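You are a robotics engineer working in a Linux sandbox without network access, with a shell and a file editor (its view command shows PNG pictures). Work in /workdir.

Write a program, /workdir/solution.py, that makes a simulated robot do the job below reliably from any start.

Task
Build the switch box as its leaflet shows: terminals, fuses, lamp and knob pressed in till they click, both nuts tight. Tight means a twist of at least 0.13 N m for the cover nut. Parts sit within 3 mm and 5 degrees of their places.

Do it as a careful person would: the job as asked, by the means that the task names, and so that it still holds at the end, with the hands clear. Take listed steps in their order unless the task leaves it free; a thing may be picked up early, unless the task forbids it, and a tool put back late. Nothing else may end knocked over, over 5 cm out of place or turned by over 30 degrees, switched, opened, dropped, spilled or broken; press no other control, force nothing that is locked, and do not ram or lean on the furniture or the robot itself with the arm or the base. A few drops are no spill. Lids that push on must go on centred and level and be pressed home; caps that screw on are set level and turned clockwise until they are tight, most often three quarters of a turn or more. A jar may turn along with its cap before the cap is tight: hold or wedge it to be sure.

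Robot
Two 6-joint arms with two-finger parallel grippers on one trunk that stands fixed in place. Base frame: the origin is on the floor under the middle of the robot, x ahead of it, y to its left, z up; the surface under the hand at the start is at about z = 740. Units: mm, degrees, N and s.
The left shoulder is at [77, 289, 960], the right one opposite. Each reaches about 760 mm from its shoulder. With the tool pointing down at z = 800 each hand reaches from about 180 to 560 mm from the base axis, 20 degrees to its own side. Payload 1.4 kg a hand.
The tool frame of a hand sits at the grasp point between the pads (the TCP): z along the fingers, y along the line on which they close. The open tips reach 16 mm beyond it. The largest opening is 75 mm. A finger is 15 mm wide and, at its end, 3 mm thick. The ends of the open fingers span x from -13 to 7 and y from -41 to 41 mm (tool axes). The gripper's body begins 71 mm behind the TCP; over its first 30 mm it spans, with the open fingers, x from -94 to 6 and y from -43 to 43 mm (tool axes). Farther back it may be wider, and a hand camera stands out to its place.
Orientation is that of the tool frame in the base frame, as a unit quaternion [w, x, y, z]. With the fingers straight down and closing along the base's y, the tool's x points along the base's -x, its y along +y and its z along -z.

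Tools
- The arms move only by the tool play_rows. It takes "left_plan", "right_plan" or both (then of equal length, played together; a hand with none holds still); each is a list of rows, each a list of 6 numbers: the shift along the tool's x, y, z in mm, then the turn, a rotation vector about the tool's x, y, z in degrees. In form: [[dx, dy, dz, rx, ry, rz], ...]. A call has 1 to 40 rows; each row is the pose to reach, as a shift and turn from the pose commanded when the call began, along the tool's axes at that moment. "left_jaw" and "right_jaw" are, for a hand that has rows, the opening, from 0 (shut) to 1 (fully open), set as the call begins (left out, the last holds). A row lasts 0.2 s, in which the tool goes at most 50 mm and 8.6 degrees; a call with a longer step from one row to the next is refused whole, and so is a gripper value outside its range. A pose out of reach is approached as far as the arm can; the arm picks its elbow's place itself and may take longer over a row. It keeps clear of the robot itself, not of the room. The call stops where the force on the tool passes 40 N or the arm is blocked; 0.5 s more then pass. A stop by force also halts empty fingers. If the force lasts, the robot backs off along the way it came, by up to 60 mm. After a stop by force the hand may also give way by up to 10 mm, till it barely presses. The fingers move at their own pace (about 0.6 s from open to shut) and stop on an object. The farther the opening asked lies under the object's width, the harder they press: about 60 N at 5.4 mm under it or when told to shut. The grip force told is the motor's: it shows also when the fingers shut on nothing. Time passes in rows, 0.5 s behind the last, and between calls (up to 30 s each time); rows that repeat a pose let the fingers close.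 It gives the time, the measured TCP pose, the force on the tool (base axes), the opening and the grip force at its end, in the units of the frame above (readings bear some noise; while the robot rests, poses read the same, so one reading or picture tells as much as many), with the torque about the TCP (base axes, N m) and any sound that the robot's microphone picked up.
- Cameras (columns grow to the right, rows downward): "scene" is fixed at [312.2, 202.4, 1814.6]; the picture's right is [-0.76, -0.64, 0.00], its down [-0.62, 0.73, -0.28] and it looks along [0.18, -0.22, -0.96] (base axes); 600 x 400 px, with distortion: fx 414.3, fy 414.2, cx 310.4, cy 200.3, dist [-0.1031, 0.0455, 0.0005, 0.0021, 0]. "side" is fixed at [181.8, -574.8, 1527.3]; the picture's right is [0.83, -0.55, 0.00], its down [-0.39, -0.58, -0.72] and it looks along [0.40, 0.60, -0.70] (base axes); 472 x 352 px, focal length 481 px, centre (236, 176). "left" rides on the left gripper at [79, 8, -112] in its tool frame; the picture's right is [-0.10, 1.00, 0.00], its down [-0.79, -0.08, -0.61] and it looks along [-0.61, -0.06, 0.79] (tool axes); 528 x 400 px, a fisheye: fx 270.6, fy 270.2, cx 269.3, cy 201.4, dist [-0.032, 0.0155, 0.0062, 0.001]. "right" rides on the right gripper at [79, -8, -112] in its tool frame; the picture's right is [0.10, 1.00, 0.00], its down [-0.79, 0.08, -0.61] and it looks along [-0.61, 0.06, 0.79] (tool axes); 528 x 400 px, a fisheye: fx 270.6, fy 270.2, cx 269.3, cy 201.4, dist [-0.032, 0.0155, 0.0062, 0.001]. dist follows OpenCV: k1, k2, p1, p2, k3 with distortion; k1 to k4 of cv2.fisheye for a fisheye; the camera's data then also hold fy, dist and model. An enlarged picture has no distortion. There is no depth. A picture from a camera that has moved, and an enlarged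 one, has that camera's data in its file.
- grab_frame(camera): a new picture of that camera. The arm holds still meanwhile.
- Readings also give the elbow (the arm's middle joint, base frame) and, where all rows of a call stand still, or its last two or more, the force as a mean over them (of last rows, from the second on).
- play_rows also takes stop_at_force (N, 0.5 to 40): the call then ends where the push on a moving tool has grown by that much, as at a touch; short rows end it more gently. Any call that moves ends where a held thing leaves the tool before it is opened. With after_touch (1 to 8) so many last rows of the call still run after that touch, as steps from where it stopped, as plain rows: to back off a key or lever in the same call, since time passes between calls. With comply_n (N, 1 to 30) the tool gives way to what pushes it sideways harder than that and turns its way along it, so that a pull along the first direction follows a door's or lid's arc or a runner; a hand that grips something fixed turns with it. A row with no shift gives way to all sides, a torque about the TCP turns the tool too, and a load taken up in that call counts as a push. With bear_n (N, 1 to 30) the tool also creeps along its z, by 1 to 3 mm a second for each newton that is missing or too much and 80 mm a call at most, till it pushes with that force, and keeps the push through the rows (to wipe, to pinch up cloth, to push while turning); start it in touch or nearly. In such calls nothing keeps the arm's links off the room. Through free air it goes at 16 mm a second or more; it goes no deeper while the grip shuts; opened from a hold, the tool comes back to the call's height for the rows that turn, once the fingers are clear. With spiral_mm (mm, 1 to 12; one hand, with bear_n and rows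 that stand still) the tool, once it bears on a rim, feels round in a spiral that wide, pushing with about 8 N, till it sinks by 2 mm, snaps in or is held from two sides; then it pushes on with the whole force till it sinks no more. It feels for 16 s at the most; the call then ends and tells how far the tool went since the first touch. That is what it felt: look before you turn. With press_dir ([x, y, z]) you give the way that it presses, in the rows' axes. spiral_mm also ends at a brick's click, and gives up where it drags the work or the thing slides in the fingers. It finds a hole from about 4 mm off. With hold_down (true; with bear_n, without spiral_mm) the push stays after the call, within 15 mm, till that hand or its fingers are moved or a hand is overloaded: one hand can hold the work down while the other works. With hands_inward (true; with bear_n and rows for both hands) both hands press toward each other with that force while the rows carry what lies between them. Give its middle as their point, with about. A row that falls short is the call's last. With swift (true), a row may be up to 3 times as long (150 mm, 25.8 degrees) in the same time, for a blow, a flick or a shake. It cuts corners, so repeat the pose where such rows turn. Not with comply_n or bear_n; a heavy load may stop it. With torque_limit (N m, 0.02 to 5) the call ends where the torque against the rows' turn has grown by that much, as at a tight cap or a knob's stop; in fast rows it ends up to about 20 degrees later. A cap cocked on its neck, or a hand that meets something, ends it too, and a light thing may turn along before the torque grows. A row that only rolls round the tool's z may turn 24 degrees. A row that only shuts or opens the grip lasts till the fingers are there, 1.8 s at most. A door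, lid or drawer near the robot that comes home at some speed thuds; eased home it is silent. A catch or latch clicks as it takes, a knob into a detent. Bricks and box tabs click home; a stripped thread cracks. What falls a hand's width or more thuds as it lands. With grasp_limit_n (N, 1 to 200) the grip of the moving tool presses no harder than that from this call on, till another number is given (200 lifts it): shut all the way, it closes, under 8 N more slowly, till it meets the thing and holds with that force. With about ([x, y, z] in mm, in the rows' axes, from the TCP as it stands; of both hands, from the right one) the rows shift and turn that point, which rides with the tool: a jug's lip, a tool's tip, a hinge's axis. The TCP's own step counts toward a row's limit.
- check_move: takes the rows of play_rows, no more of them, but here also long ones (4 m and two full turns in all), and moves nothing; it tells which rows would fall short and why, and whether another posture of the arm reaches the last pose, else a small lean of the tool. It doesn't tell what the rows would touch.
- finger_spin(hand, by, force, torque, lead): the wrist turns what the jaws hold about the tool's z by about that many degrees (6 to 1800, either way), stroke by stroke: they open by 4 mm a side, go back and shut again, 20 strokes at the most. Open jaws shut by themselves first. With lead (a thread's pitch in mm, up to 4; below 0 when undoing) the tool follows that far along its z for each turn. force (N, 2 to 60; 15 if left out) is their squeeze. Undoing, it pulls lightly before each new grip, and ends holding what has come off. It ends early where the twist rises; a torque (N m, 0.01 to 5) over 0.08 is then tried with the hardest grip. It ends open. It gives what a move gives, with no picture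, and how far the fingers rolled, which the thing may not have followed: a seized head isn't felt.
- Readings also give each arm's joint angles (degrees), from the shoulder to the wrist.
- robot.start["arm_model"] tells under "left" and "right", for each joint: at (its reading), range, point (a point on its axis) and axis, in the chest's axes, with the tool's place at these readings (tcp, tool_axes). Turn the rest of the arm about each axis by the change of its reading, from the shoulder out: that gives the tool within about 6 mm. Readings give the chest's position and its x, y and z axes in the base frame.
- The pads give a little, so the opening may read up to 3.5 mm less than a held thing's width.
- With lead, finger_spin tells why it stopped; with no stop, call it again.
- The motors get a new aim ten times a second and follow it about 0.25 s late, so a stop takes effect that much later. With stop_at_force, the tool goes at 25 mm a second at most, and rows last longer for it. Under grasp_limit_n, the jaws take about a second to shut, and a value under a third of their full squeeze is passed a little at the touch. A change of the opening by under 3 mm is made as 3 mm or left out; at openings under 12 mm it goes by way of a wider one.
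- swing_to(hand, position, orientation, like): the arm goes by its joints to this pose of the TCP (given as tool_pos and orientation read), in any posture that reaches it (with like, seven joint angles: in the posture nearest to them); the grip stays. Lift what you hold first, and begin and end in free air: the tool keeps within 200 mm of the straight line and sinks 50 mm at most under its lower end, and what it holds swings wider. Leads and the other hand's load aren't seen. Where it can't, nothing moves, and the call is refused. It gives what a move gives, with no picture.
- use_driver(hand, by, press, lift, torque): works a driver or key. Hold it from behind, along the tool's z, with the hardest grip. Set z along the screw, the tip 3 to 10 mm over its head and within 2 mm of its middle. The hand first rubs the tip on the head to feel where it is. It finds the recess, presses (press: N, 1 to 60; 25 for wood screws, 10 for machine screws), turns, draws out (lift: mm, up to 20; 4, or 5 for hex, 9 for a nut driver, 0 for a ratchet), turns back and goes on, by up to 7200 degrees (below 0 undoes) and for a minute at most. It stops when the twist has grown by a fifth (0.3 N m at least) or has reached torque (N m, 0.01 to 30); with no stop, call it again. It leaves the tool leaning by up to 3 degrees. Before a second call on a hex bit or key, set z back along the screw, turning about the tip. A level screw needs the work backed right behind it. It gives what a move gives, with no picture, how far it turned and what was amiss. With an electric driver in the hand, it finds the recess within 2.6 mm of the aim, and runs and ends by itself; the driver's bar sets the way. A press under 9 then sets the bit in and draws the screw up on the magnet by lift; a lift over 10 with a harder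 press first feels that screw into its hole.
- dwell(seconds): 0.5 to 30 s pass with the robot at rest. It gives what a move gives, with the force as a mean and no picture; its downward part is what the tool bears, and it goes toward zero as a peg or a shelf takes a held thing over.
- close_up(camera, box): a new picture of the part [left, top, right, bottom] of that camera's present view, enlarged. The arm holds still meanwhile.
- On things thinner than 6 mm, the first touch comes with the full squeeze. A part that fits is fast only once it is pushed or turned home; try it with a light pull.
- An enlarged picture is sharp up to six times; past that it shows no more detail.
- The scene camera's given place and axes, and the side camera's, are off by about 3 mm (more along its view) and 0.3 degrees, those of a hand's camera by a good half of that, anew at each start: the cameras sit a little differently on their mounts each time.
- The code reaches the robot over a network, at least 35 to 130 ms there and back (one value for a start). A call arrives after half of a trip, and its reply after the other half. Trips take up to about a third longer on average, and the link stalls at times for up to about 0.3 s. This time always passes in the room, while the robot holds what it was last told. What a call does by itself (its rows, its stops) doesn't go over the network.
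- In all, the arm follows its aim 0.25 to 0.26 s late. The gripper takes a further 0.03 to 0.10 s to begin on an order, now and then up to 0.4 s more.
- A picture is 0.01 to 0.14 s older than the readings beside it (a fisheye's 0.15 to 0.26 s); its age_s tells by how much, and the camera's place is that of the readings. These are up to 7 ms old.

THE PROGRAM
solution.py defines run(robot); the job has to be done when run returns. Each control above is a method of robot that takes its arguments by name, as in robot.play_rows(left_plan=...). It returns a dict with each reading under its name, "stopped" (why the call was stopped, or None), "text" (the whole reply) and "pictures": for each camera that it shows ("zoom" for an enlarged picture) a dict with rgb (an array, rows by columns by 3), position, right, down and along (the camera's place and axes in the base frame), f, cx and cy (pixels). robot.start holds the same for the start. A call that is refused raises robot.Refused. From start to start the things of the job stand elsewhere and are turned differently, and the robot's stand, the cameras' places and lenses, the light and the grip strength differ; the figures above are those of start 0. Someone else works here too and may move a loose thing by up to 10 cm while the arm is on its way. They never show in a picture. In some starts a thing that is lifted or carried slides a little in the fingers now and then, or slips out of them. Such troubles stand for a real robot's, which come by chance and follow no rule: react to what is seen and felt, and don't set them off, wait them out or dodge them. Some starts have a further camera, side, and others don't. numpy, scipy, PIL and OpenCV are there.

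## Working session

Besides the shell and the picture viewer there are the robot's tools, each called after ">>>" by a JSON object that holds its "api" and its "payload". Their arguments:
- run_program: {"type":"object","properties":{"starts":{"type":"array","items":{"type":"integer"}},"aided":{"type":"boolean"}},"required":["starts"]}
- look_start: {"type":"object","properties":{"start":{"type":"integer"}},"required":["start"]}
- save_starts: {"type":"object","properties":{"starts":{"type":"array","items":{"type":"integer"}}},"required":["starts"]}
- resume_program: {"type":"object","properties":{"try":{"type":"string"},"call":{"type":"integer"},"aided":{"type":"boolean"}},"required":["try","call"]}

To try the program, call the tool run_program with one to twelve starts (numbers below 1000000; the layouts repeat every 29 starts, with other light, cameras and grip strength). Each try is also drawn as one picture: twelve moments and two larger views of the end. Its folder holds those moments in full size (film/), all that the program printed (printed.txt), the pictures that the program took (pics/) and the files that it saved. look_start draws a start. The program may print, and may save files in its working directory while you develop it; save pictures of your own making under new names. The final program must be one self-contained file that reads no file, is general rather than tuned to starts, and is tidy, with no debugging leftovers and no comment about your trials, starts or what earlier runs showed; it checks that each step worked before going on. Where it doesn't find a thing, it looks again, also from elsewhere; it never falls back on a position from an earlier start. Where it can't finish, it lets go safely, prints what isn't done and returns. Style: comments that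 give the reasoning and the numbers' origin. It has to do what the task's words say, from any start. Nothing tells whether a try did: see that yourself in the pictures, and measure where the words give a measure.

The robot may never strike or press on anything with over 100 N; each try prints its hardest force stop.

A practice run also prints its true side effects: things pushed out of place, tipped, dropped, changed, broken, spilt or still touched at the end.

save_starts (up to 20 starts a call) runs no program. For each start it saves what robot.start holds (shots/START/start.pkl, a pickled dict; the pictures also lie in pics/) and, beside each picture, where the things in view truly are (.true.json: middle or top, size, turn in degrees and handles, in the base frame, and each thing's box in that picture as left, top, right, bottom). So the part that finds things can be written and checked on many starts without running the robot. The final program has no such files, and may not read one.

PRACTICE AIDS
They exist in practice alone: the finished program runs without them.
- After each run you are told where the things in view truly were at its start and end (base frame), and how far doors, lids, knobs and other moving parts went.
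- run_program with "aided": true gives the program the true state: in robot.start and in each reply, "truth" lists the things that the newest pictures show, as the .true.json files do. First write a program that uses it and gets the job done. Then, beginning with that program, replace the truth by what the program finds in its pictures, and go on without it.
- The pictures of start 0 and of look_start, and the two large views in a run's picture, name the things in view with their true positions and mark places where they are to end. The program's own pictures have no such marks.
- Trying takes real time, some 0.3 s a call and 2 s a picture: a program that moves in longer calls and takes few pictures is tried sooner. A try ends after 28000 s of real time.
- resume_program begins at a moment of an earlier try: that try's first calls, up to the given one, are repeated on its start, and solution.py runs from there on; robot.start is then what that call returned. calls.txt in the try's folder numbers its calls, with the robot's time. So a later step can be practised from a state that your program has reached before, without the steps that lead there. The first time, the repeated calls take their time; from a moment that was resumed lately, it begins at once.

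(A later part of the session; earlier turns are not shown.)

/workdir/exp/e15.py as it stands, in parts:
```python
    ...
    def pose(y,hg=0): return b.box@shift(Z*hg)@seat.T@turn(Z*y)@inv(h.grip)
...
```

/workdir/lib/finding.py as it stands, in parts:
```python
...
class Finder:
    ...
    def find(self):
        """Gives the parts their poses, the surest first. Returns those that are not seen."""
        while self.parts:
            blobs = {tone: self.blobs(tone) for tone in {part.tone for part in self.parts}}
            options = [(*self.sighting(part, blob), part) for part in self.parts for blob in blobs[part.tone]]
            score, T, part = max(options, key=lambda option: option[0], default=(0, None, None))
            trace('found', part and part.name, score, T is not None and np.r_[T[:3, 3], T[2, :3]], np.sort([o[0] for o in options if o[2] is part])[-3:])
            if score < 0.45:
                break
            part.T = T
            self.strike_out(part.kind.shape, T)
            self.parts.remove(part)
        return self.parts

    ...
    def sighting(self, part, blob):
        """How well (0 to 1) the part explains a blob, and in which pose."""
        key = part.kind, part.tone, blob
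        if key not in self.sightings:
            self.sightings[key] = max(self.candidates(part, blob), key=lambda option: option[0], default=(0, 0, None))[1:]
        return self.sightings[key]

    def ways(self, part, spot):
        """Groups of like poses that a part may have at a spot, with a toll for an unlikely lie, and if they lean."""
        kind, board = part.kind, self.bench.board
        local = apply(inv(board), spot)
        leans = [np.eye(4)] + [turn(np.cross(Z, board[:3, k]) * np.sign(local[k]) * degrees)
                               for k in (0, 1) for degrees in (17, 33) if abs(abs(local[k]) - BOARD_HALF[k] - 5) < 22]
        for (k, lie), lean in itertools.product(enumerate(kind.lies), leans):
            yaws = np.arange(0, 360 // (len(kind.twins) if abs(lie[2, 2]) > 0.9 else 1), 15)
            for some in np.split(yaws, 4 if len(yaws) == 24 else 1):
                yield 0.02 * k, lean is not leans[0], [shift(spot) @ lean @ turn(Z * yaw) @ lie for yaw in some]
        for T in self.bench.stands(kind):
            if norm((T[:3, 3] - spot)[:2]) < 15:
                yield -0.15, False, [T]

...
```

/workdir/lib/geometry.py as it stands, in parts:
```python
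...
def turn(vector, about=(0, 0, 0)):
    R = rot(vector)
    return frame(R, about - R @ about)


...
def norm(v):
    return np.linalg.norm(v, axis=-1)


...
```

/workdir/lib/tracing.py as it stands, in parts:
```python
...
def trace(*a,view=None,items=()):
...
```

```bash
cd /workdir; cat exp/e9.py; echo -----; cat exp/e8.py | head -70; ls runs; cat runs/016_start5/trace.txt | grep -v lead | cut -c1-200 | head -120
```

```text
import sys;sys.path.insert(0,'/workdir/lib')
from devtools import *
from hands import *
from tracing import *
exec(open('/workdir/exp/e8.py').read().split('def run')[0])
def fit_in(H,b,p,seat):
    h,m=bring(H,b,p,seat);checkpoint((b,H,h,m),'held '+p.name)
    ok=h.seat(seat,m.end)
    h.release(RELEASE_ROOM+1);p.T=m.end;p.seated=True
    h.sight(m.end[:3,3],b.landmarks(seat));f=h.refit(p,m.end,(1,1,3,1,1,1))
    trace('SEATED',ok,p.name,untwist(inv(b.box)@f.T));checkpoint((b,H),'seated '+p.name)
def nut(H,b,p,y):
    seat=Seat('nut',(0,y,52.4),13,(),free=True);S=b.at(*seat.p);k=NUT
    fc=np.array([shortfall(strokes(h.arm,S,k.grasps)[1],200,60) for h in H.values()])[:,None]+final(k)
    h,m=bring(H,b,p,seat,fc);a=h.arm
    st,deg=strokes(a,S,m.grasp[None]);end=S@turn(Z*st[0]);trace('stroke',st,deg)
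    checkpoint((b,H,h,m,seat,end,deg[0]),'held nut')
    h.travel(a.joints(shift(Z*LIFT)@end@inv(h.grip)))
    home,foot=h.land(seat,end,(0,0,0))
    a.ramp(a.pressing(shift(Z*8)@home,foot,3),3);trace('pushed',a.miss(home,foot),a.force,a.sounds)
    checkpoint((b,H,h,m,seat,end,deg[0]),'nut on stud')
    h.sight(end[:3,3]);h.check_grip();trace('nut at',untwist(inv(b.box)@a.tool()@h.grip))
def run(robot):
    b,H=restore(robot,'014_start5',32)
    for h in H.values(): h.arm.load=(0,None)
    def of(n): return sorted([p for p in b.parts if p.name.startswith(n)],key=lambda p:p.T[1,3])
    for p,m in zip(of('cable'),(-1,1)): fit_in(H,b,p,Seat('g',(NOTCH_X,m*90,29.3),21,(6,),(0.45,2,1.2,1.5),7,True))
    fit_in(H,b,b.cover,Seat('c',(0,0,45),16,(4,),(0.6,2,0.8,0.35),4.5,True))
    fit_in(H,b,of('fluted')[0],Seat('knob',(*SHAFT,54),9,(8,16,24,30)))
    fit_in(H,b,of('pilot')[0],Seat('lamp',(*LAMP_HOLE,45.2),16,(8,16,24,30)))
    nut(H,b,of('cover n')[1],76)
-----
import sys;sys.path.insert(0,'/workdir/lib')
from devtools import *
from hands import *
from tracing import *
def setup(robot):
    robot=Counting(robot);b=truth_bench(robot.start['truth'] if isinstance(robot.start['truth'],list) else robot.start['truth']['things'])
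    H={h:Hand(Arm(robot,h),b) for h in SIDE}
    for h in H.values(): h.arm.swing(PARKED*[SIDE[h.arm.hand],1,1,1,1,1])
    return b,H
def final(k): return 0.5*(1+k.grasps[:,2,2])+np.where(np.abs(k.grasps[:,2,1])>.5,np.inf,0)
def bring(H,b,p,seat,fc=None):
    while True:
        pl=Planner(b,[h.arm for h in H.values()],p).plan(b.at(*seat.p),final(p.kind) if fc is None else fc);m=pl[0];h=H[m.arm.hand]
        for x in pl: x.depth=p.kind.depths[x.index]
        trace('PLAN',p.name,[describe(x,b.box) for x in pl])
        for o in H.values():
            if o is not h: o.park()
        h.pick(p,m)
        if m.last: return h,m
        h.lay(m)
def fit_in(H,b,p,seat):
    h,m=bring(H,b,p,seat);checkpoint((b,H,h,m),'held '+p.name)
    ok=h.seat(seat,m.end)
    h.release(RELEASE_ROOM+1);p.T=m.end
    h.sight(m.end[:3,3]);f=h.refit(p,m.end,(1,1,3,1,1,1));p.T=f.T;p.seated=True
    trace('SEATED',ok,p.name,untwist(inv(b.box)@f.T));checkpoint((b,H),'seated '+p.name)
def run(robot):
    b,H=setup(robot)
    for h in H.values(): trace('cal',h.calibrate(),h.arm.x);h.park()
    checkpoint((b,H),'calibrated')
    def of(n): return sorted([p for p in b.parts if p.name.startswith(n)],key=lambda p:p.T[1,3])
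    for p,m in zip(of('cable'),(-1,1)): fit_in(H,b,p,Seat('g',(NOTCH_X,m*90,29.5),25,(6,14)))
    fit_in(H,b,b.cover,Seat('c',(0,0,45),16,(4,10),(0.6,2,0.8,0.35)))
    fit_in(H,b,of('fluted')[0],Seat('k',(*SHAFT,54),9,(8,16,24,30)))
    fit_in(H,b,of('pilot')[0],Seat('l',(*LAMP_HOLE,45.2),16,(8,16,24,30)))
003_start4
004_start12
005_start4
006_start4
007_start4
008_start1
008_start15
008_start8
009_start4
010_start1
010_start4
011_start4
012_start5
013_start5
014_start5
015_start5
016_start5
017_start0
017_start29
018_start1
018_start10
018_start11
018_start12
018_start2
018_start3
018_start34
018_start35
018_start4
018_start7
018_start8
018_start9
019_start13
019_start14
019_start15
019_start16
019_start17
019_start18
019_start19
019_start20
019_start21
019_start22
019_start23
019_start24
020_start25
020_start26
020_start27
020_start28
020_start33
021_start5
022_start5
023_start5
024_start5
025_start5
[32 56s] PLAN cable grommet ['r w13 d10.0 CD15>CD15 (0.0,0.0)'] 
[35 63s] refit cable grommet 201 0.84 0.83 [407.37  -7.21 765.58] [-1.63 -0.21  0.58] [-0.19  0.49  0.13]  #13
[36 65s]   settle 0 [-0.61  0.99 -0.    0.04  0.04  0.08] 
[37 66s]   settle 1 [ 0.4  -0.06 -0.09 -0.18 -0.13 -0.02] 
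[38 68s]   settle 0 [-0.07  0.35 -0.44 -0.11  0.02  0.02] 
[38 68s] at grasp [-0.31  0.47 -0.57 -0.28  0.05  0.05] 
[39 70s] shut 12.20 59.70 
[41 77s] grip cable grommet 12.20 130 0.74 0.10 [ 0.49 -0.09  0.02 -0.14  0.19 -0.07]  #14
[41 77s] CKPT 41 held cable grommet t= 85.10 
[43 82s] learn right 1 1019 0.82 6.75 [-1.49 -0.01 -2.1  -0.07  0.22 -0.03]  #15
[45 87s] learn right 1 813 0.84 1.75 [-0.92 -0.47 -0.87 -0.06  0.18 -0.03]  #16
[46 89s] grip cable grommet 12.20 130 0.77 0.02 [-0.11 -0.01  0.13  0.08 -0.17  0.08]  #17
[46 89s]   settle 0 [ 0.62 -0.12 -0.13 -0.01  0.23  0.12] 
[47 92s] landed [  0.12  -0.14 -21.82  -0.06   0.34   0.18] [-3.  -1.9  3.4] 
[48 96s] press 3 21.67 [  0.4   -0.04 -21.28  -0.02   0.26   0.18] [-4.9 -1.6  5.8] [] 
[51 104s] learn right 1 759 0.84 10.39 [ 0.57 -0.07  1.3   0.05 -0.06 -0.02]  #18
[52 106s] grip cable grommet 12.20 130 0.72 0.00 [ 0.05  0.   -0.1  -0.02 -0.03 -0.04]  #19
[52 106s]   settle 0 [ 0.11  0.13  2.56  0.2  -0.36 -0.2 ] 
[53 109s]   settle 1 [ 0.18  0.24  2.03  0.15 -0.29 -0.19] 
[54 110s]   settle 2 [-0.3   0.09 -0.12 -0.04  0.14 -0.17] 
[55 114s] landed [ -0.37  -0.04 -21.94  -0.11   0.32  -0.28] [-2.4 -1.3  3.2] 
[56 117s] press 3 21.44 [  0.66   0.34 -21.05  -0.07   0.2   -0.22] [-5.8 -3.   6.1] [] 
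[59 124s] learn right 1 794 0.85 0.69 [ 0.16 -0.02  0.23  0.01 -0.   -0.04]  #20
[60 125s] grip cable grommet 12.20 130 0.76 0.00 [-0.03  0.    0.02  0.02 -0.05 -0.  ]  #21
[60 125s]   settle 0 [ 4.72  0.82  1.28  0.17 -0.27 -0.19] 
[61 127s]   settle 1 [-1.26 -1.01 -0.27 -0.08  0.49 -0.46] 
[62 129s]   settle 2 [-1.54  0.21 -0.1   0.05  0.47 -0.77] 
[63 130s]   settle 3 [-1.67  0.28 -0.11  0.05  0.48 -0.75] 
[64 132s]   settle 4 [-1.01 -1.48 -0.16 -0.09  0.44 -1.02] 
[65 134s]   settle 5 [-0.69 -0.43 -0.06  0.03  0.4  -1.34] 
[66 138s] landed [ -0.28  -0.31 -21.77  -0.06   0.52  -2.02] [-2.  -0.7  2.7] 
[67 141s] press 3 21.26 [ -0.74  -0.58 -20.87  -0.16   0.45  -0.96] [-4.  -1.7  5.3] [] 
[70 149s] learn right 1 783 0.84 2.98 [-0.54  0.35 -0.18  0.01  0.09  0.15]  #22
[71 150s] grip cable grommet 12.20 130 0.76 0.00 [ 0.02 -0.   -0.04 -0.04  0.1  -0.01]  #23
[71 150s]   settle 0 [ 0.12  0.28  2.09  0.15 -0.32 -0.01] 
[72 152s]   settle 1 [-0.23  0.01  0.32 -0.01  0.05 -0.01] 
[73 155s] landed [ -0.23  -0.08 -21.75  -0.11   0.26  -0.03] [-1.8 -1.5  3.7] 
[74 159s] press 3 21.27 [  0.07   0.25 -20.88  -0.07   0.16  -0.  ] [-3.6 -2.3  6.1] [] 
[77 166s] learn right 1 796 0.84 0.59 [-0.05 -0.13  0.08 -0.01  0.04  0.04]  #24
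[78 167s] grip cable grommet 12.20 130 0.76 0.00 [-0.04 -0.    0.01  0.06 -0.11  0.01]  #25
[78 167s]   settle 0 [-2.12  0.92  1.81  0.27 -0.4   0.04] 
[79 169s]   settle 1 [-1.99 -0.32 -0.72 -0.03  0.04 -0.38] 
[80 171s]   settle 2 [-0.88 -0.93 -0.43 -0.09 -0.06 -0.15] 
[81 173s]   settle 3 [-1.09 -0.26 -0.38 -0.03 -0.04 -0.32] 
[82 177s] landed [  0.22   0.02 -19.09   0.07  -0.33  -0.44] [-2.5 -1.   1. ] 
[83 182s] press 3 12.87 [  2.35   0.49 -12.48   0.24  -0.71  -0.43] [ 1.2 -0.1  1.6] [] 
[84 187s] press 6 -0.68 [ 3.7   1.08  1.46  0.32 -0.97 -0.31] [-0.2 -0.5  7.6] [] 
[88 195s] learn right 1 1002 0.85 9.11 [-0.95  0.39 -0.14  0.04  0.01 -0.21]  #26
[89 197s] refit cable grommet 160 0.77 2.58 [ 489.71 -120.42  782.01] [-1.29 -0.42  0.71] [0.32 0.24 0.73]  #27
[89 197s] SEATED True cable grommet [-31.29 -90.42  30.01   0.32   0.24   0.73] 
[89 197s] CKPT 89 seated cable grommet t= 136.70 
[89 197s] PLAN cable grommet ['l w13 d10.0 CD15>CD15 (0.0,0.0)'] 
[94 207s] refit cable grommet 202 0.76 0.96 [438.42 127.04 765.82] [-1.58  1.04  0.82] [ 0.01  0.5  -0.36]  #28
[95 208s]   settle 0 [-0.21  0.19  0.19  0.    0.07 -0.05] 
[96 211s]   settle 0 [-0.2   0.46  0.22  0.05  0.03 -0.01] 
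[96 211s] at grasp [-0.24  0.77  0.29  0.13  0.09 -0.02] 
[97 213s] shut 12.20 60.30 
[99 219s] grip cable grommet 12.20 128 0.79 0.18 [-0.7   0.11  0.47 -0.08  0.02  0.11]  #29
[99 219s] CKPT 99 held cable grommet t= 157.00 
[101 225s] learn left 1 1084 0.89 4.28 [-1.02  0.54 -0.74  0.08  0.05 -0.33]  #30
[103 229s] learn left 1 895 0.89 2.48 [-0.28 -0.17  0.28 -0.01  0.08 -0.13]  #31
[104 230s] grip cable grommet 12.20 128 0.80 0.01 [-0.05 -0.01  0.05  0.1  -0.01 -0.01]  #32
[104 230s]   settle 0 [-0.81 -0.77  0.26  0.11  0.14 -0.17] 
[105 233s]   settle 1 [-0.28 -0.71  0.16  0.11  0.13 -0.13] 
[106 237s] landed [ -0.49   0.09 -21.89   0.24   0.35  -0.21] [-5.5  2.8  2.6] 
[107 241s] press 3 21.47 [ -0.01  -0.13 -21.08   0.17   0.23  -0.2 ] [-2.6  0.8  5.3] [] 
[110 248s] learn left 1 866 0.89 1.22 [-0.19 -0.28  0.19  0.03 -0.   -0.1 ]  #33
[111 249s] grip cable grommet 12.20 128 0.79 0.00 [-0.03 -0.    0.04  0.06 -0.07 -0.02]  #34
[111 249s]   settle 0 [ 1.12 -1.78  2.26 -0.2  -0.44 -0.13] 
[112 251s]   settle 1 [ 0.55 -1.13  0.16  0.1  -0.05 -0.37] 
[113 253s]   settle 2 [ 0.45 -0.55  0.33  0.19 -0.08 -0.7 ] 
[114 256s] landed [  0.29  -0.43 -20.52   0.24  -0.04  -1.03] [-1.2  1.3  1.2] 
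[115 260s] press 3 12.59 [  1.67  -0.89 -12.2   -0.04  -0.51  -0.96] [-0.6  0.1  0.9] [] 
[116 265s] press 6 -0.45 [ 2.33 -0.97  1.23 -0.4  -1.03 -0.63] [ 2.  -1.4  9.1] [] 
[120 273s] learn left 1 1100 0.89 8.61 [-1.22 -0.08 -0.34 -0.    0.04  0.16]  #35
[121 274s] refit cable grommet 154 0.90 0.59 [490.53  59.94 781.8 ] [-0.47 -0.06  0.5 ] [0.22 0.27 0.47]  #36
[121 274s] SEATED True cable grommet [-30.47  89.94  29.8    0.22   0.27   0.47] 
[121 274s] CKPT 121 seated cable grommet t= 182.00 
[121 274s] PLAN cover panel ['l w60 d10.0 CD35>CD35 (0.0,0.1)'] 
[123 278s] refit cover panel 406 0.92 3.23 [604.7  197.94 764.65] [-1.3   2.94 -2.35] [0.42 0.03 0.14]  #37
[124 280s]   settle 0 [-0.54  1.58 -1.44  0.26  0.31  0.08] 
[125 281s]   settle 1 [-0.4  -0.28  0.18 -0.16 -0.01 -0.06] 
[126 283s]   settle 0 [ 0.05 -0.12 -2.2  -0.05  0.09 -0.01] 
[127 285s]   settle 1 [ 0.65 -0.04  0.75  0.    0.06 -0.01] 
[127 285s] at grasp [ 1.48 -0.13  0.97  0.    0.14 -0.03] 
[128 289s] shut 59.70 59.50 
[130 296s] grip cover panel 59.70 346 0.81 0.96 [-2.02  0.1  -1.24  0.11 -0.45  0.04]  #38
[130 296s] CKPT 130 held cover panel t= 197.40 
[132 302s] learn left 1 662 0.78 9.52 [ 0.07  2.02  0.82  0.06 -0.04  0.22]  #39
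[134 307s] learn left 1 478 0.74 8.47 [ 0.11 -0.22 -0.42 -0.   -0.33 -0.01]  #40
[135 308s] grip cover panel 59.70 350 0.80 0.01 [ 0.1   0.04  0.06 -0.02  0.11  0.  ]  #41
[135 308s]   settle 0 [ 0.92  2.3  -1.71  0.3  -0.28  0.76] 
[136 310s]   settle 1 [ 0.32  0.85  1.51 -0.51 -0.7   0.48] 
[137 312s]   settle 2 [ 0.49  1.08  1.06 -0.45 -0.62  0.52] 
[138 314s]   settle 3 [ 0.63  1.18  0.77 -0.41 -0.56  0.55] 
[139 316s]   settle 4 [ 0.91  1.17  1.   -0.46 -0.62  0.58] 
[140 318s]   settle 5 [ 0.04 -0.29  0.58 -0.64 -0.34  0.04] 
[141 320s] landed [ -0.4   -0.01 -17.97  -0.3    0.    -0.01] [-1.1  0.9 -1.7] 
[142 324s] press 3 8.06 [ 1.76 -1.38 -7.67 -0.57 -0.52  0.06] [ 1.9 -0.7 -0.5] [] 
[143 328s] press 4 -0.63 [ 1.21 -0.61  1.15 -0.24 -0.35 -0.07] [ 0.7 -0.7  3.8] [] 
[147 340s] learn left 1 368 0.89 11.55 [-1.23  1.27 -1.36  0.15  0.11  0.06]  #42
[147 340s] learn left 1 64 0.66 1.50 [ 0.12 -0.3   0.2   0.01  0.02 -0.03]  #43
[148 341s] refit cover panel 398 0.94 0.86 [520.51 -29.23 796.6 ] [-0.49  0.77 -0.4 ] [ 0.1   0.03 -0.02]  #44
[148 341s] SEATED True cover panel [-0.49  0.77 44.6   0.1   0.03 -0.02] 
[148 341s] CKPT 148 seated cover panel t= 219.00 
[148 344s] PLAN fluted knob ['r w27 d4.0 BD10>BD10 (0.0,0.1)'] 
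[153 357s] refit fluted knob 112 0.59 0.97 [ 476.27 -268.45  760.59] [-2.73 -2.45  0.59] [ 0.37  0.07 -0.08]  #45
[154 359s]   settle 0 [-0.76 -0.22 -0.48 -0.01  0.27 -0.05] 
[155 361s]   settle 0 [ 0.18 -0.45 -0.07 -0.06  0.   -0.04] 
[155 361s] at grasp [ 0.28 -0.82 -0.09 -0.14  0.01 -0.1 ] 
[156 364s] shut 26.60 59.70 
[158 370s] grip fluted knob 26.60 85 0.72 2.37 [ 1.17 -0.16  0.02 -1.1  -4.45 -0.2 ]  #46
[158 370s] CKPT 158 held fluted knob t= 243.80 
[160 377s] learn right 1 330 0.85 1.68 [-0.55  0.66 -0.63  0.1  -0.03  0.08]  #47
[160 377s] learn right 1 44 0.58 0.35 [ 0.21 -0.16  0.01 -0.01 -0.    0.01]  #48
[162 383s] learn right 1 247 0.80 4.69 [-1.26  0.38 -0.36  0.03 -0.06  0.03]  #49
[162 383s] learn right 1 22 0.74 0.01 [ 0.02 -0.03 -0.    0.    0.   -0.  ]  #50
[163 384s] grip fluted knob 26.60 87 0.66 0.15 [ 0.21 -0.04 -0.23 -0.35 -0.04 -0.1 ]  #51
[163 384s]   settle 0 [ 0.54  3.45  0.21  0.27 -0.47  0.05] 
[164 387s]   settle 1 [ 0.42  2.2   0.09  0.11 -0.46  0.03] 
```

```bash
cd /workdir; python3 - <<'E'
import re
s=open('lib/finding.py').read()
s=s.replace("""            score, T, part = max(options, key=lambda option: option[0], default=(0, None, None))
            trace('found', part and part.name, score, T is not None and np.r_[T[:3, 3], T[2, :3]], np.sort([o[0] for o in options if o[2] is part])[-3:])
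            if score < 0.45:
                break
""","""            options = [option for option in options if option[1] > 0.45]
            if not options:
                break
            worth, score, T, part = max(options, key=lambda option: 0.5 * option[0] + option[1])
            trace('found', part.name, worth, score, np.r_[T[:3, 3], T[2, :3]], np.sort([o[1] for o in options if o[3] is part])[-3:])
""")
s=s.replace('''"""How well (0 to 1) the part explains a blob, and in which pose."""''','''"""The pose in which the part explains a blob best: how much speaks for it, how well (0 to 1) it fits, the pose."""''')
s=s.replace("default=(0, 0, None))[1:]","default=(0, 0, None))")
s=s.replace("""            if norm((T[:3, 3] - spot)[:2]) < 15:
                yield -0.15, False, [T]""","""            if norm((T[:3, 3] - spot)[:2] / [2, 1]) < 15:
                yield -0.15, False, [T @ turn(Z * yaw) for yaw in (-8, 0, 8)]""")
open('lib/finding.py','w').write(s)
E
cd tmp && timeout 560 python3 f3.py
```

```text
(no output)
```

```bash
cd /workdir; ls runs/016_start5 | head -30; cat runs/016_start5/printed.txt | tail -20; cat shots/21/pics/000_scene.true.json | python3 -c "
import json,sys
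d=json.load(sys.stdin)
print(d.keys())
for t in d['things']: print(t)
"; grep -v lead runs/016_start5/trace.txt | cut -c1-160 | sed -n 120,200p
```

```text
calls.txt
ckpt
dbg
film
film.png
pics
printed.txt
solution.py
trace.txt
dict_keys(['time_s', 'things'])
{'name': 'cable grommet', 'centre': [665.0, 57.0, 765.0], 'size': [13.0, 28.0, 25.0], 'yaw': 166.0, 'tilt': 0, 'foot_top_z': [752.0, 777.0], 'box': [204, 163, 216, 177]}
{'name': 'cable grommet', 'centre': [393.0, 119.0, 765.0], 'size': [13.0, 28.0, 25.0], 'yaw': 66.0, 'tilt': 0, 'foot_top_z': [752.0, 777.0], 'box': [297, 227, 310, 240]}
{'name': 'cover panel', 'centre': [606.0, 295.0, 776.0], 'size': [185.0, 120.0, 24.0], 'yaw': -90.0, 'tilt': 0, 'foot_top_z': [764.0, 788.0], 'box': [155, 225, 231, 316]}
{'name': 'grey terminal', 'centre': [348.0, -214.0, 755.0], 'size': [14.0, 40.0, 28.0], 'yaw': -180.0, 'tilt': 102, 'foot_top_z': [740.0, 770.0], 'box': [368, 113, 377, 122]}
{'name': 'blue terminal', 'centre': [617.0, -170.0, 759.0], 'size': [14.0, 40.0, 28.0], 'yaw': 178.0, 'tilt': 90, 'foot_top_z': [752.0, 766.0], 'box': [254, 87, 271, 106]}
{'name': 'green terminal', 'centre': [378.0, -109.0, 759.0], 'size': [14.0, 40.0, 28.0], 'yaw': 73.0, 'tilt': 90, 'foot_top_z': [752.0, 766.0], 'box': [333, 140, 353, 160]}
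{'name': 'fuse carrier', 'centre': [534.0, -74.0, 761.0], 'size': [18.0, 42.0, 28.0], 'yaw': -66.0, 'tilt': 90, 'foot_top_z': [752.0, 770.0], 'box': [271, 135, 288, 147]}
{'name': 'cover nut', 'centre': [396.0, 373.0, 759.0], 'size': [22.0, 22.0, 15.0], 'yaw': -57.0, 'tilt': 0, 'foot_top_z': [752.0, 767.0], 'box': [257, 330, 268, 340]}
{'name': 'fuse carrier', 'centre': [536.0, -164.0, 768.0], 'size': [18.0, 42.0, 28.0], 'yaw': 84.0, 'tilt': 0, 'foot_top_z': [754.0, 782.0], 'box': [282, 99, 301, 114]}
{'name': 'cover nut', 'centre': [432.0, -103.0, 759.0], 'size': [22.0, 22.0, 15.0], 'yaw': 155.0, 'tilt': 0, 'foot_top_z': [752.0, 767.0], 'box': [317, 140, 326, 149]}
{'name': 'pilot lamp', 'centre': [556.0, -225.0, 768.0], 'size': [22.0, 22.0, 32.0], 'yaw': 90.0, 'tilt': 0, 'foot_top_z': [752.0, 784.0], 'box': [289, 79, 297, 88]}
{'name': 'fluted knob', 'centre': [480.0, -110.0, 760.0], 'size': [28.0, 28.0, 16.0], 'yaw': -133.0, 'tilt': 0, 'foot_top_z': [752.0, 768.0], 'box': [299, 130, 310, 141]}
{'name': 'folded work shirt', 'centre': [489.0, 596.0, 769.0], 'size': [286.0, 372.0, 20.0], 'yaw': -89.0, 'tilt': 0, 'foot_top_z': [760.0, 779.0], 'box': [107, 331, 280, 414]}
{'name': 'folded work shirt', 'centre': [506.0, 601.0, 749.0], 'size': [286.0, 372.0, 20.0], 'yaw': -91.0, 'tilt': 0, 'foot_top_z': [736.0, 762.0], 'box': [105, 330, 196, 413]}
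{'name': 'switch box', 'centre': [521.0, 70.0, 781.0], 'size': [183.0, 118.0, 58.0], 'yaw': -90.0, 'tilt': 0, 'foot_top_z': [752.0, 810.0], 'box': [223, 150, 298, 240]}
{'name': 'assembly board', 'centre': [521.0, 70.0, 752.0], 'size': [660.0, 320.0, 24.0], 'yaw': -90.0, 'tilt': 0, 'foot_top_z': [740.0, 764.0], 'box': [150, 60, 359, 350]}
[164 387s]   settle 1 [ 0.42  2.2   0.09  0.11 -0.46  0.03] 
[165 390s]   settle 2 [ 0.98  0.4   0.26  0.03 -0.67 -0.41] 
[166 394s] landed [  0.13  -0.21 -10.84  -0.17  -0.59  -0.49] [-0.6 -0.8  2.5] 
[167 399s] press 3 2.61 [ 0.52  0.09 -2.22  0.13 -0.81 -0.32] [ 0.4 -1.1  2.9] [] 
[168 403s] press 8 0.31 [ 1.7  -0.14  0.73  0.23 -0.74 -0.28] [-0.4 -1.1 10. ] [] 
[169 409s] press 16 -2.51 [ 3.11  1.29  4.59  0.5  -1.02 -0.35] [ 1.7  2.1 19.5] ['heard: snap'] 
[173 419s] learn right 1 343 0.85 2.49 [-0.   -0.02  0.75 -0.1  -0.15  0.12]  #52
[173 419s] learn right 1 44 0.56 0.98 [ 0.36 -0.17  0.02 -0.01 -0.01  0.02]  #53
[174 420s] refit fluted knob 92 0.70 0.87 [485.74   9.58 806.11] [ 0.74 -0.42  0.11] [0.21 0.3  0.  ]  #54
[174 420s] SEATED True fluted knob [ -35.26   39.58   54.11   -0.19    0.41 -120.  ] 
[174 420s] CKPT 174 seated fluted knob t= 265.60 
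[174 420s] PLAN pilot lamp ['r w18 d4.0 BD0>BD0 (0.0,0.0)'] 
[176 425s] refit pilot lamp 122 0.58 0.21 [ 555.26 -327.01  768.07] [-0.74 -2.01  0.07] [ 0.06 -0.09  0.03]  #55
[177 428s]   settle 0 [ 0.33 -1.45 -0.35 -0.09  0.14  0.03] 
[178 429s]   settle 1 [ 0.42 -0.67  0.44  0.09 -0.08 -0.03] 
[179 430s]   settle 0 [ 0.28 -0.61 -0.62  0.04  0.07 -0.03] 
[179 430s] at grasp [ 0.2  -1.11 -0.81  0.11  0.18 -0.07] 
[180 432s] shut 16.00 59.80 
[182 439s] grip pilot lamp 16.00 52 0.77 0.11 [-0.68  0.07  0.19  0.09 -0.22  0.01]  #56
[182 439s] CKPT 182 held pilot lamp t= 279.70 
[185 452s] learn right 1 306 0.80 6.15 [-1.37  0.79 -1.07  0.11  0.28  0.06]  #57
[187 456s] learn right 1 248 0.84 13.77 [-1.26  0.98 -0.51  0.06  0.2   0.02]  #58
[188 457s] grip pilot lamp 16.00 43 0.52 1.32 [-1.57  0.35 -1.42 -0.31 -0.42  0.01]  #59
[188 457s]   settle 0 [-0.77  6.46 -2.36  0.17  0.58  0.25] 
[189 459s]   settle 1 [-0.28  0.22 -1.17 -0.53  0.25  0.16] 
[190 461s]   settle 2 [ 0.1   0.34 -0.72 -0.44  0.16  0.14] 
[191 465s] landed [  0.55   0.62 -13.56  -0.32  -0.17   0.18] [-1.9 -0.1  0.7] 
[192 471s] press 3 5.97 [ 1.01  2.76 -5.58  0.32 -0.6   0.21] [-0.4  0.6  1.4] [] 
[193 476s] press 8 1.29 [ 0.93  3.13 -0.25  0.5  -0.77  0.28] [ 2.9  0.7 12.2] [] 
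[194 480s] press 16 -0.66 [ 1.52  3.34  2.74  0.55 -0.85  0.21] [ 2.7  1.  19.5] ['heard: snap'] 
[198 489s] learn right 1 293 0.81 7.05 [-1.32  0.15 -0.23  0.04  0.16  0.09]  #60
[199 490s] refit pilot lamp 87 0.64 0.48 [484.5  -69.69 797.82] [-0.5   0.31  0.62] [ 0.21 -0.2  -0.  ]  #61
[199 490s] SEATED True pilot lamp [-36.5  -39.69  45.82   0.19  -0.23  15.  ] 
[199 490s] CKPT 199 seated pilot lamp t= 304.30 
[199 491s] PLAN cover nut ['l w21 d4.0 CD20>CD20 (0.0,0.1)'] 
[204 502s] refit cover nut 139 0.57 3.83 [407.14 287.67 761.71] [0.14 2.67 2.71] [ 0.36  0.1  -0.  ]  #62
[205 504s]   settle 0 [-0.66  0.65  0.26  0.14  0.08  0.01] 
[206 505s]   settle 0 [ 0.18 -0.06  1.85 -0.01 -0.02  0.03] 
[207 506s]   settle 1 [ 0.18  0.02 -0.94 -0.01  0.23  0.03] 
[207 506s] at grasp [-0.42  0.02 -1.23 -0.03  0.57  0.06] 
[208 508s] shut 20.50 60.40 
[210 513s] grip cover nut 20.50 92 0.63 0.38 [-0.44  0.06 -0.23  0.53  0.22 -0.2 ]  #63
[210 513s] stroke [150.] [174.] 
[210 513s] CKPT 210 held nut t= 326.50 
[213 529s] learn left 1 221 0.77 7.25 [ 1.78 -1.99 -0.34 -0.03 -0.03 -0.14]  #64
[213 529s] learn left 1 22 0.26 0.01 [ 0.01 -0.05 -0.01 -0.    0.   -0.  ]  #65
[215 536s] learn left 1 184 0.64 11.19 [ 2.53 -0.82  0.22  0.01  0.05  0.07]  #66
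[215 536s] learn left 1 22 0.41 0.18 [-0.08 -0.1  -0.06 -0.01 -0.    0.01]  #67
[217 540s] learn left 1 182 0.67 16.26 [ 2.41 -1.08  0.1   0.02  0.05  0.05]  #68
[217 540s] learn left 1 22 0.38 0.00 [ 0.02 -0.01 -0.   -0.    0.   -0.  ]  #69
[219 546s] grip cover nut 20.50 94 0.64 0.02 [-0.2   0.04  0.04  0.07  0.   -0.03]  #70
[219 546s]   settle 0 [-38.95  25.79   4.82   2.02   3.61   0.13] 
[220 548s]   settle 1 [-39.82  26.46   0.7    2.52   4.39   0.13] 
[221 550s]   settle 2 [-41.87  24.94  -7.82   3.05   5.86   0.1 ] 
[222 551s]   settle 3 [-41.71  24.35  -2.72   2.57   5.11   0.06] 
[223 553s]   settle 4 [-31.26  17.39   8.4    0.74   2.14   0.03] 
[224 556s]   settle 5 [-5.68  3.28  0.54  0.2   1.04  0.04] 
[225 560s]   settle 6 [-2.3   1.66 -0.39  0.12  0.91  0.06] 
[226 564s] landed [ -2.25   1.33 -14.24   0.43   1.52   0.04] [ 4.6 -3.4  6.5] 
[227 568s] pushed [-21.41  13.08  -1.69   2.36   4.71   0.16] [-9.7  5.8  5.5] [] 
[227 568s] CKPT 227 nut on stud t= 352.90 
[228 570s] learn left 1 178 0.53 6.15 [ 0.07 -0.14  0.65 -0.09  0.16  0.46]  #71
[228 570s] learn left 1 22 0.36 0.14 [-0.12  0.09  0.01  0.   -0.    0.01]  #72
[229 571s] grip cover nut 20.50 92 0.65 0.39 [-0.42 -0.   -0.65 -0.49  0.67  0.18]  #73
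[229 571s] nut at [ 20.84  63.43  54.34  -6.17   1.98 149.6 ] 
```

```bash
cd /workdir; ls start0/pics runs/016_start5/film; grep -v lead runs/024_start5/trace.txt | cut -c1-230 | head -50; cat runs/025_start5/trace.txt | grep -v lead| cut -c1-200 | tail -42
```

```text
runs/016_start5/film:
00_0s.png
01_21s.png
02_51s.png
03_73s.png
04_90s.png
05_115s.png
06_137s.png
07_176s.png
08_208s.png
09_253s.png
10_317s.png
11_353s.png

start0/pics:
000_left.json
000_left.png
000_right.json
000_right.png
000_scene.json
000_scene.png
000_side.json
000_side.png
[254 164s] stroke 0 [ 0.2  74.42 59.61  0.47 -0.3  -2.98] [-0.08 -0.2   0.99 -0.85 -0.3  -0.08] [-0.01, -0.05, 0.07] [-5.4  2.3  6.6] [] 20.90 12.30 
[255 173s] back [ 0.35 -3.55  1.47 -0.09 -0.64 -0.31] 
[256 174s] learn left 3 149 0.97 1.23 [-0.23  0.18 -0.73  0.03  0.04  0.01]  #74
[256 174s] box [-1.93  2.66  0.    0.    0.    0.43] 
[256 174s]   truth [([519.0, 49.0, 808.0], 43.0, 0), ([519.0, -27.0, 781.0], -90.0, 0)] [ 0.1  -3.37  0.82 -0.06 -0.61 -0.3 ] 
[256 174s] CKPT 256 regripped t= 411.60 
[257 188s] stroke 1 [ 0.05 75.25 54.75  0.48 -0.43 -3.23] [-0.12 -0.15 -0.21  0.31 -0.21  0.22] [-0.01, 0.0, 0.07] [-7.5  2.3  4.8] [] 20.90 10.70 
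[258 196s] back [-0.56 -3.92  1.38  0.02 -0.6  -0.31] 
[259 197s] learn left 3 151 0.96 1.24 [-0.14  0.59 -0.72  0.04  0.03  0.04]  #75
[259 197s] box [-2.03  3.17  0.    0.    0.    0.47] 
[259 197s]   truth [([519.0, 49.0, 807.0], -74.0, 0), ([519.0, -27.0, 781.0], -90.0, 0)] [-0.76 -3.33  0.76  0.06 -0.58 -0.27] 
[259 197s] CKPT 259 regripped t= 419.50 
[260 209s] stroke 2 [-0.1  74.03 54.88  0.39 -0.55 -3.15] [ 0.   -0.01 -0.37  0.52 -0.22  0.01] [0.06, 0.09, 0.05] [-2.9  1.8  5.1] [] 20.90 14.50 
[261 218s] back [ 1.91 -4.52  0.41  0.07 -0.73 -0.26] 
[262 218s] learn left 3 154 0.95 1.51 [-0.29  0.29 -0.8   0.03  0.03  0.04]  #76
[262 218s] box [-2.27  3.41  0.    0.    0.    0.51] 
[262 218s]   truth [([518.0, 50.0, 807.0], 166.0, 0), ([519.0, -26.0, 781.0], -89.0, 0)] [ 1.57 -4.23 -0.3   0.1  -0.7  -0.22] 
[262 218s] CKPT 262 regripped t= 427.30 
[263 232s] stroke 3 [ 0.23 75.93 53.24  0.74 -0.33 -3.03] [-0.12 -0.37  0.08  0.13 -0.41  0.05] [0.01, -0.03, 0.05] [-2.3  1.4  4.5] [] 20.90 12.10 
[264 240s] back [-0.75 -3.14  0.79  0.03 -0.44 -0.39] 
[265 241s] learn left 3 153 0.95 1.25 [ 0.16  0.44 -0.7   0.01  0.02  0.2 ]  #77
[265 241s] box [-2.13  3.8   0.    0.    0.    0.7 ] 
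[265 241s]   truth [([518.0, 50.0, 807.0], 47.0, 0), ([519.0, -26.0, 781.0], -89.0, 0)] [-0.86 -2.7   0.15  0.05 -0.43 -0.19] 
[265 241s] CKPT 265 regripped t= 435.20 
[266 253s] stroke 4 [-0.2  74.46 54.61  0.54 -0.42 -3.23] [-0.01 -0.16  0.05  0.09 -0.28  0.12] [-0.01, -0.05, 0.04] [-6.2  2.3  3.8] [] 20.90 13.90 
[267 261s] back [-0.39 -2.78  1.97  0.08 -0.38 -0.17] 
[268 262s] learn left 4 150 0.96 0.68 [ 0.14  0.51 -0.52  0.02  0.01  0.04]  #78
[268 262s] box [-2.01  4.25  0.    0.    0.    0.74] 
[268 262s]   truth [([518.0, 50.0, 806.0], -73.0, 0), ([519.0, -25.0, 781.0], -89.0, 0)] [-0.31 -2.27  1.51  0.11 -0.37 -0.13] 
[268 262s] CKPT 268 regripped t= 443.00 
[269 274s] stroke 5 [-0.49 74.84 52.89  0.53 -0.53 -3.3 ] [-0.02  0.02 -0.65  0.66 -0.31  0.2 ] [0.03, -0.02, 0.02] [-5.8  2.4  4.9] [] 20.90 11.90 
[270 282s] back [ 0.43 -2.81  0.84  0.07 -0.41 -0.14] 
[271 283s] learn left 4 147 0.97 0.64 [-1.14 -0.12 -0.36  0.02  0.02  0.15]  #79
[271 283s] box [-3.01  4.12  0.    0.    0.    0.89] 
[271 283s]   truth [([518.0, 51.0, 806.0], 167.0, 0), ([519.0, -25.0, 781.0], -89.0, 0)] [-0.91 -2.95  0.52  0.08 -0.39  0.  ] 
[271 283s] CKPT 271 regripped t= 450.90 
[272 295s] stroke 6 [ 1.29 75.77 53.52  0.63 -0.47 -3.16] [-0.17 -0.44  0.42 -0.04 -0.35  0.23] [0.03, -0.06, 0.01] [-4.6  1.   4.9] [] 20.90 14.40 
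[273 303s] back [-0.45 -3.1   1.68  0.06 -0.37 -0.37] 
[274 304s] learn left 4 149 0.96 0.62 [-0.14  0.26 -0.47  0.02  0.03  0.19]  #80
[274 304s] box [-3.13  4.34  0.    0.    0.    1.07] 
[274 304s]   truth [([517.0, 51.0, 806.0], 46.0, 0), ([519.0, -25.0, 781.0], -89.0, 0)] [-0.84 -2.85  1.26  0.08 -0.35 -0.18] 
[274 304s] CKPT 274 regripped t= 458.70 
[275 317s] stroke 7 [ 0.85 75.89 52.79  0.65 -0.74 -3.01] [-0.11  0.04 -0.58  0.72 -0.51  0.03] [0.01, 0.02, 0.06] [-5.4  2.8  3.6] [] 20.90 11.40 
[276 326s] back [ 0.35 -2.91  0.62  0.15 -0.57 -0.06] 
[277 327s] learn left 4 147 0.96 0.34 [ 0.12  0.84 -0.27  0.01  0.01  0.1 ]  #81
[277 327s] box [-3.04  5.08  0.    0.    0.    1.16] 
[277 327s]   truth [([517.0, 52.0, 805.0], -73.0, 0), ([518.0, -24.0, 781.0], -89.0, 0)] [ 0.32 -2.08  0.39  0.17 -0.56  0.03] 
[277 327s] CKPT 277 regripped t= 466.60 
[278 339s] stroke 8 [ 0.85 76.57 50.86  0.61 -0.6  -2.94] [-0.21 -0.08 -0.74  0.92 -0.42  0.06] [0.06, 0.09, 0.06] [-4.6  1.6  3.9] [] 20.90 15.10 
[279 347s] back [-0.5  -2.61  0.62  0.14 -0.43 -0.23] 
[303 303s] step 3 turned [-0.08  0.24 -7.47] lag [-0.05 -0.31 -0.35  0.48 -0.02 -0.51] [0.06, -0.02, 0.09] [ 3.5 -3.2  7. ] [] 13.40 
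[304 306s] step 4 turned [-0.14  0.21 -9.09] lag [-0.04 -0.24 -0.53  0.61 -0.11 -0.88] [-0.03, 0.02, 0.13] [ 2.6 -2.1  6.4] [] 13.00 
[305 309s] step 5 turned [ -0.38   0.2  -11.02] lag [-0.12 -0.2  -0.65  0.76  0.05 -0.94] [-0.06, 0.01, 0.16] [ 3.1 -2.   6.8] [] 12.50 
[308 315s] learn left 4 139 0.92 0.86 [-1.19 -0.76  0.34 -0.09  0.03 -0.18]  #88
[308 315s] box [-5.03  5.84  0.    0.    0.    1.53] 
[308 315s]   truth [([515.0, 54.0, 803.0], -38.0, 0), ([517.0, -22.0, 781.0], -88.0, 0)] 
[309 317s]   settle 0 [ 0.15 -2.32 -0.13  0.05 -0.09  0.06] 
[310 317s]   settle 1 [-0.44 -1.23 -0.54  0.18  0.    0.1 ] 
[311 318s]   settle 2 [ 0.29  0.48 -0.47  0.39 -0.1   0.17] 
[312 320s] LIMIT 30 20.90 25.70 [0.13, 0.03, 0.0] 
[313 322s] step 0 turned [ 0.05 -0.28 -0.94] lag [-0.04  0.39 -1.36  1.09 -0.27 -0.77] [0.12, 0.0, 0.22] [ 2.  -2.6  7.1] [] 25.80 
[314 325s] step 1 turned [ 0.34 -0.36 -3.26] lag [ 0.03  0.22 -1.11  0.96 -0.6  -0.59] [0.08, 0.0, 0.17] [ 3.8 -4.   8.9] [] 25.20 
[315 329s] step 2 turned [ 0.36 -0.13 -5.37] lag [-0.01  0.14 -0.91  0.73 -0.49 -0.47] [0.15, -0.06, 0.17] [ 2.4 -1.9  7. ] [] 29.30 
[316 332s] step 3 turned [ 0.38  0.08 -7.13] lag [ 0.    1.54 -0.85  0.65 -0.52 -0.73] [0.09, -0.04, 0.18] [-1.3 -0.3  7.8] [] 29.60 
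[317 334s] step 4 turned [ 0.38  0.14 -9.06] lag [-0.    1.5  -0.72  0.56 -0.52 -0.79] [0.06, 0.02, 0.19] [-1.8 -0.5  8.6] [] 28.60 
[318 337s] step 5 turned [  0.24   0.01 -11.11] lag [-0.02  1.47 -0.62  0.63 -0.44 -0.75] [0.02, 0.0, 0.15] [ 2.3 -1.7 11.3] [] 28.60 
[319 340s] step 6 turned [  0.12   0.1  -12.92] lag [-0.1   1.42 -1.05  0.59 -0.37 -0.9 ] [0.03, -0.02, 0.2] [-2.  -0.1  7.5] [] 28.10 
[320 344s] step 7 turned [  0.1    0.19 -14.75] lag [-0.11  1.32 -0.85  0.44 -0.39 -1.06] [0.04, -0.01, 0.21] [-2.8  1.2  9. ] [] 28.20 
[323 349s] learn left 4 150 0.84 0.54 [ 0.16 -0.44  0.28 -0.07  0.01 -0.18]  #89
[323 349s] box [-4.85  5.46  0.    0.    0.    1.35] 
[323 349s]   truth [([515.0, 53.0, 803.0], -38.0, 0), ([517.0, -23.0, 781.0], -88.0, 0)] 
[324 351s]   settle 0 [-0.82 -2.95  0.35 -0.04  0.08  0.18] 
[325 352s]   settle 1 [-0.29 -1.69 -0.09  0.17  0.01  0.06] 
[326 353s]   settle 2 [ 0.04 -0.85 -0.15  0.31 -0.03 -0.02] 
[327 354s] LIMIT 200 20.50 59.80 [0.15, -0.07, -0.06] 
[328 358s] step 0 turned [ 0.03 -0.12 -0.55] lag [-0.09  0.28 -1.09  0.85 -0.44 -1.27] [0.13, -0.06, 0.25] [ 3.5 -3.5  7.8] [] 59.90 
[329 361s] step 1 turned [ 0.12 -0.03 -2.4 ] lag [ 0.07  0.1  -0.76  0.49 -0.64 -1.64] [0.06, -0.04, 0.31] [ 0.8 -1.3  6.6] [] 60.00 
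[330 365s] step 2 turned [ 0.15  0.09 -4.39] lag [ 0.13 -0.   -0.55  0.32 -0.62 -1.61] [0.13, -0.07, 0.37] [ 1.3 -2.3  6.8] [] 60.00 
[331 369s] step 3 turned [ 0.1   0.1  -5.92] lag [ 0.13 -0.05 -0.46  0.26 -0.74 -2.07] [0.15, 0.0, 0.36] [ 2.6 -4.2  7.9] [] 60.50 
[332 373s] step 4 turned [-0.01  0.23 -7.78] lag [ 0.12  1.41 -0.46  0.33 -0.67 -2.23] [0.2, -0.03, 0.42] [-0.1 -1.4 11.4] [] 60.00 
[333 376s] step 5 turned [ 0.1   0.21 -9.79] lag [ 0.13  1.35 -0.32  0.26 -0.76 -2.19] [0.09, 0.02, 0.38] [ 1.7 -3.1 12. ] [] 60.20 
[334 380s] step 6 turned [  0.17   0.09 -12.1 ] lag [ 0.13  1.43 -0.52  0.49 -0.75 -1.86] [0.04, 0.03, 0.36] [ 2.6 -3.3 11.2] [] 60.00 
[335 384s] step 7 turned [  0.05   0.19 -14.15] lag [ 0.07  1.4  -1.    0.5  -0.61 -1.81] [0.1, 0.02, 0.35] [-1.4  0.   8.2] [] 60.20 
[336 388s] step 8 turned [  0.25   0.13 -16.48] lag [ 0.12  1.39 -0.97  0.84 -0.68 -1.48] [0.01, 0.01, 0.3] [-1.4 -1.1  8. ] [] 60.30 
[337 392s] step 9 turned [  0.08   0.12 -18.69] lag [ 0.01  1.41 -0.95  0.88 -0.46 -1.22] [0.15, -0.02, 0.24] [ 1.7 -1.8  7.9] [] 59.80 
[338 396s] step 10 turned [  0.09   0.02 -21.04] lag [ 0.   -1.27  0.19  0.97 -0.38 -0.88] [0.07, 0.0, 0.22] [ 1.6 -2.6  8.6] [] 60.00 
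[339 400s] step 11 turned [  0.06   0.07 -22.56] lag [-0.   -1.25  0.12  0.21 -0.5  -1.33] [0.05, 0.02, 0.28] [-1.4  0.3  6.8] [] 59.80 
[340 404s] step 12 turned [  0.06   0.04 -24.31] lag [ 0.03 -1.23  0.07  0.29 -0.6  -1.59] [0.02, 0.03, 0.32] [-2.6  0.8  7.5] [] 60.20 
[341 409s] step 13 turned [  0.06  -0.01 -25.95] lag [ 0.05 -1.17 -0.69  0.83 -0.73 -1.94] [0.06, -0.05, 0.35] [-3.1  0.7  6.8] [] 59.70 
[344 416s] learn left 3 196 0.88 0.63 [ 0.47  0.74 -0.24 -0.05  0.04  0.3 ]  #90
[344 416s] box [-4.42  6.19  0.    0.    0.    1.64] 
[344 416s]   truth [([515.0, 53.0, 803.0], -48.0, 0), ([517.0, -23.0, 781.0], -88.0, 0)] 
```

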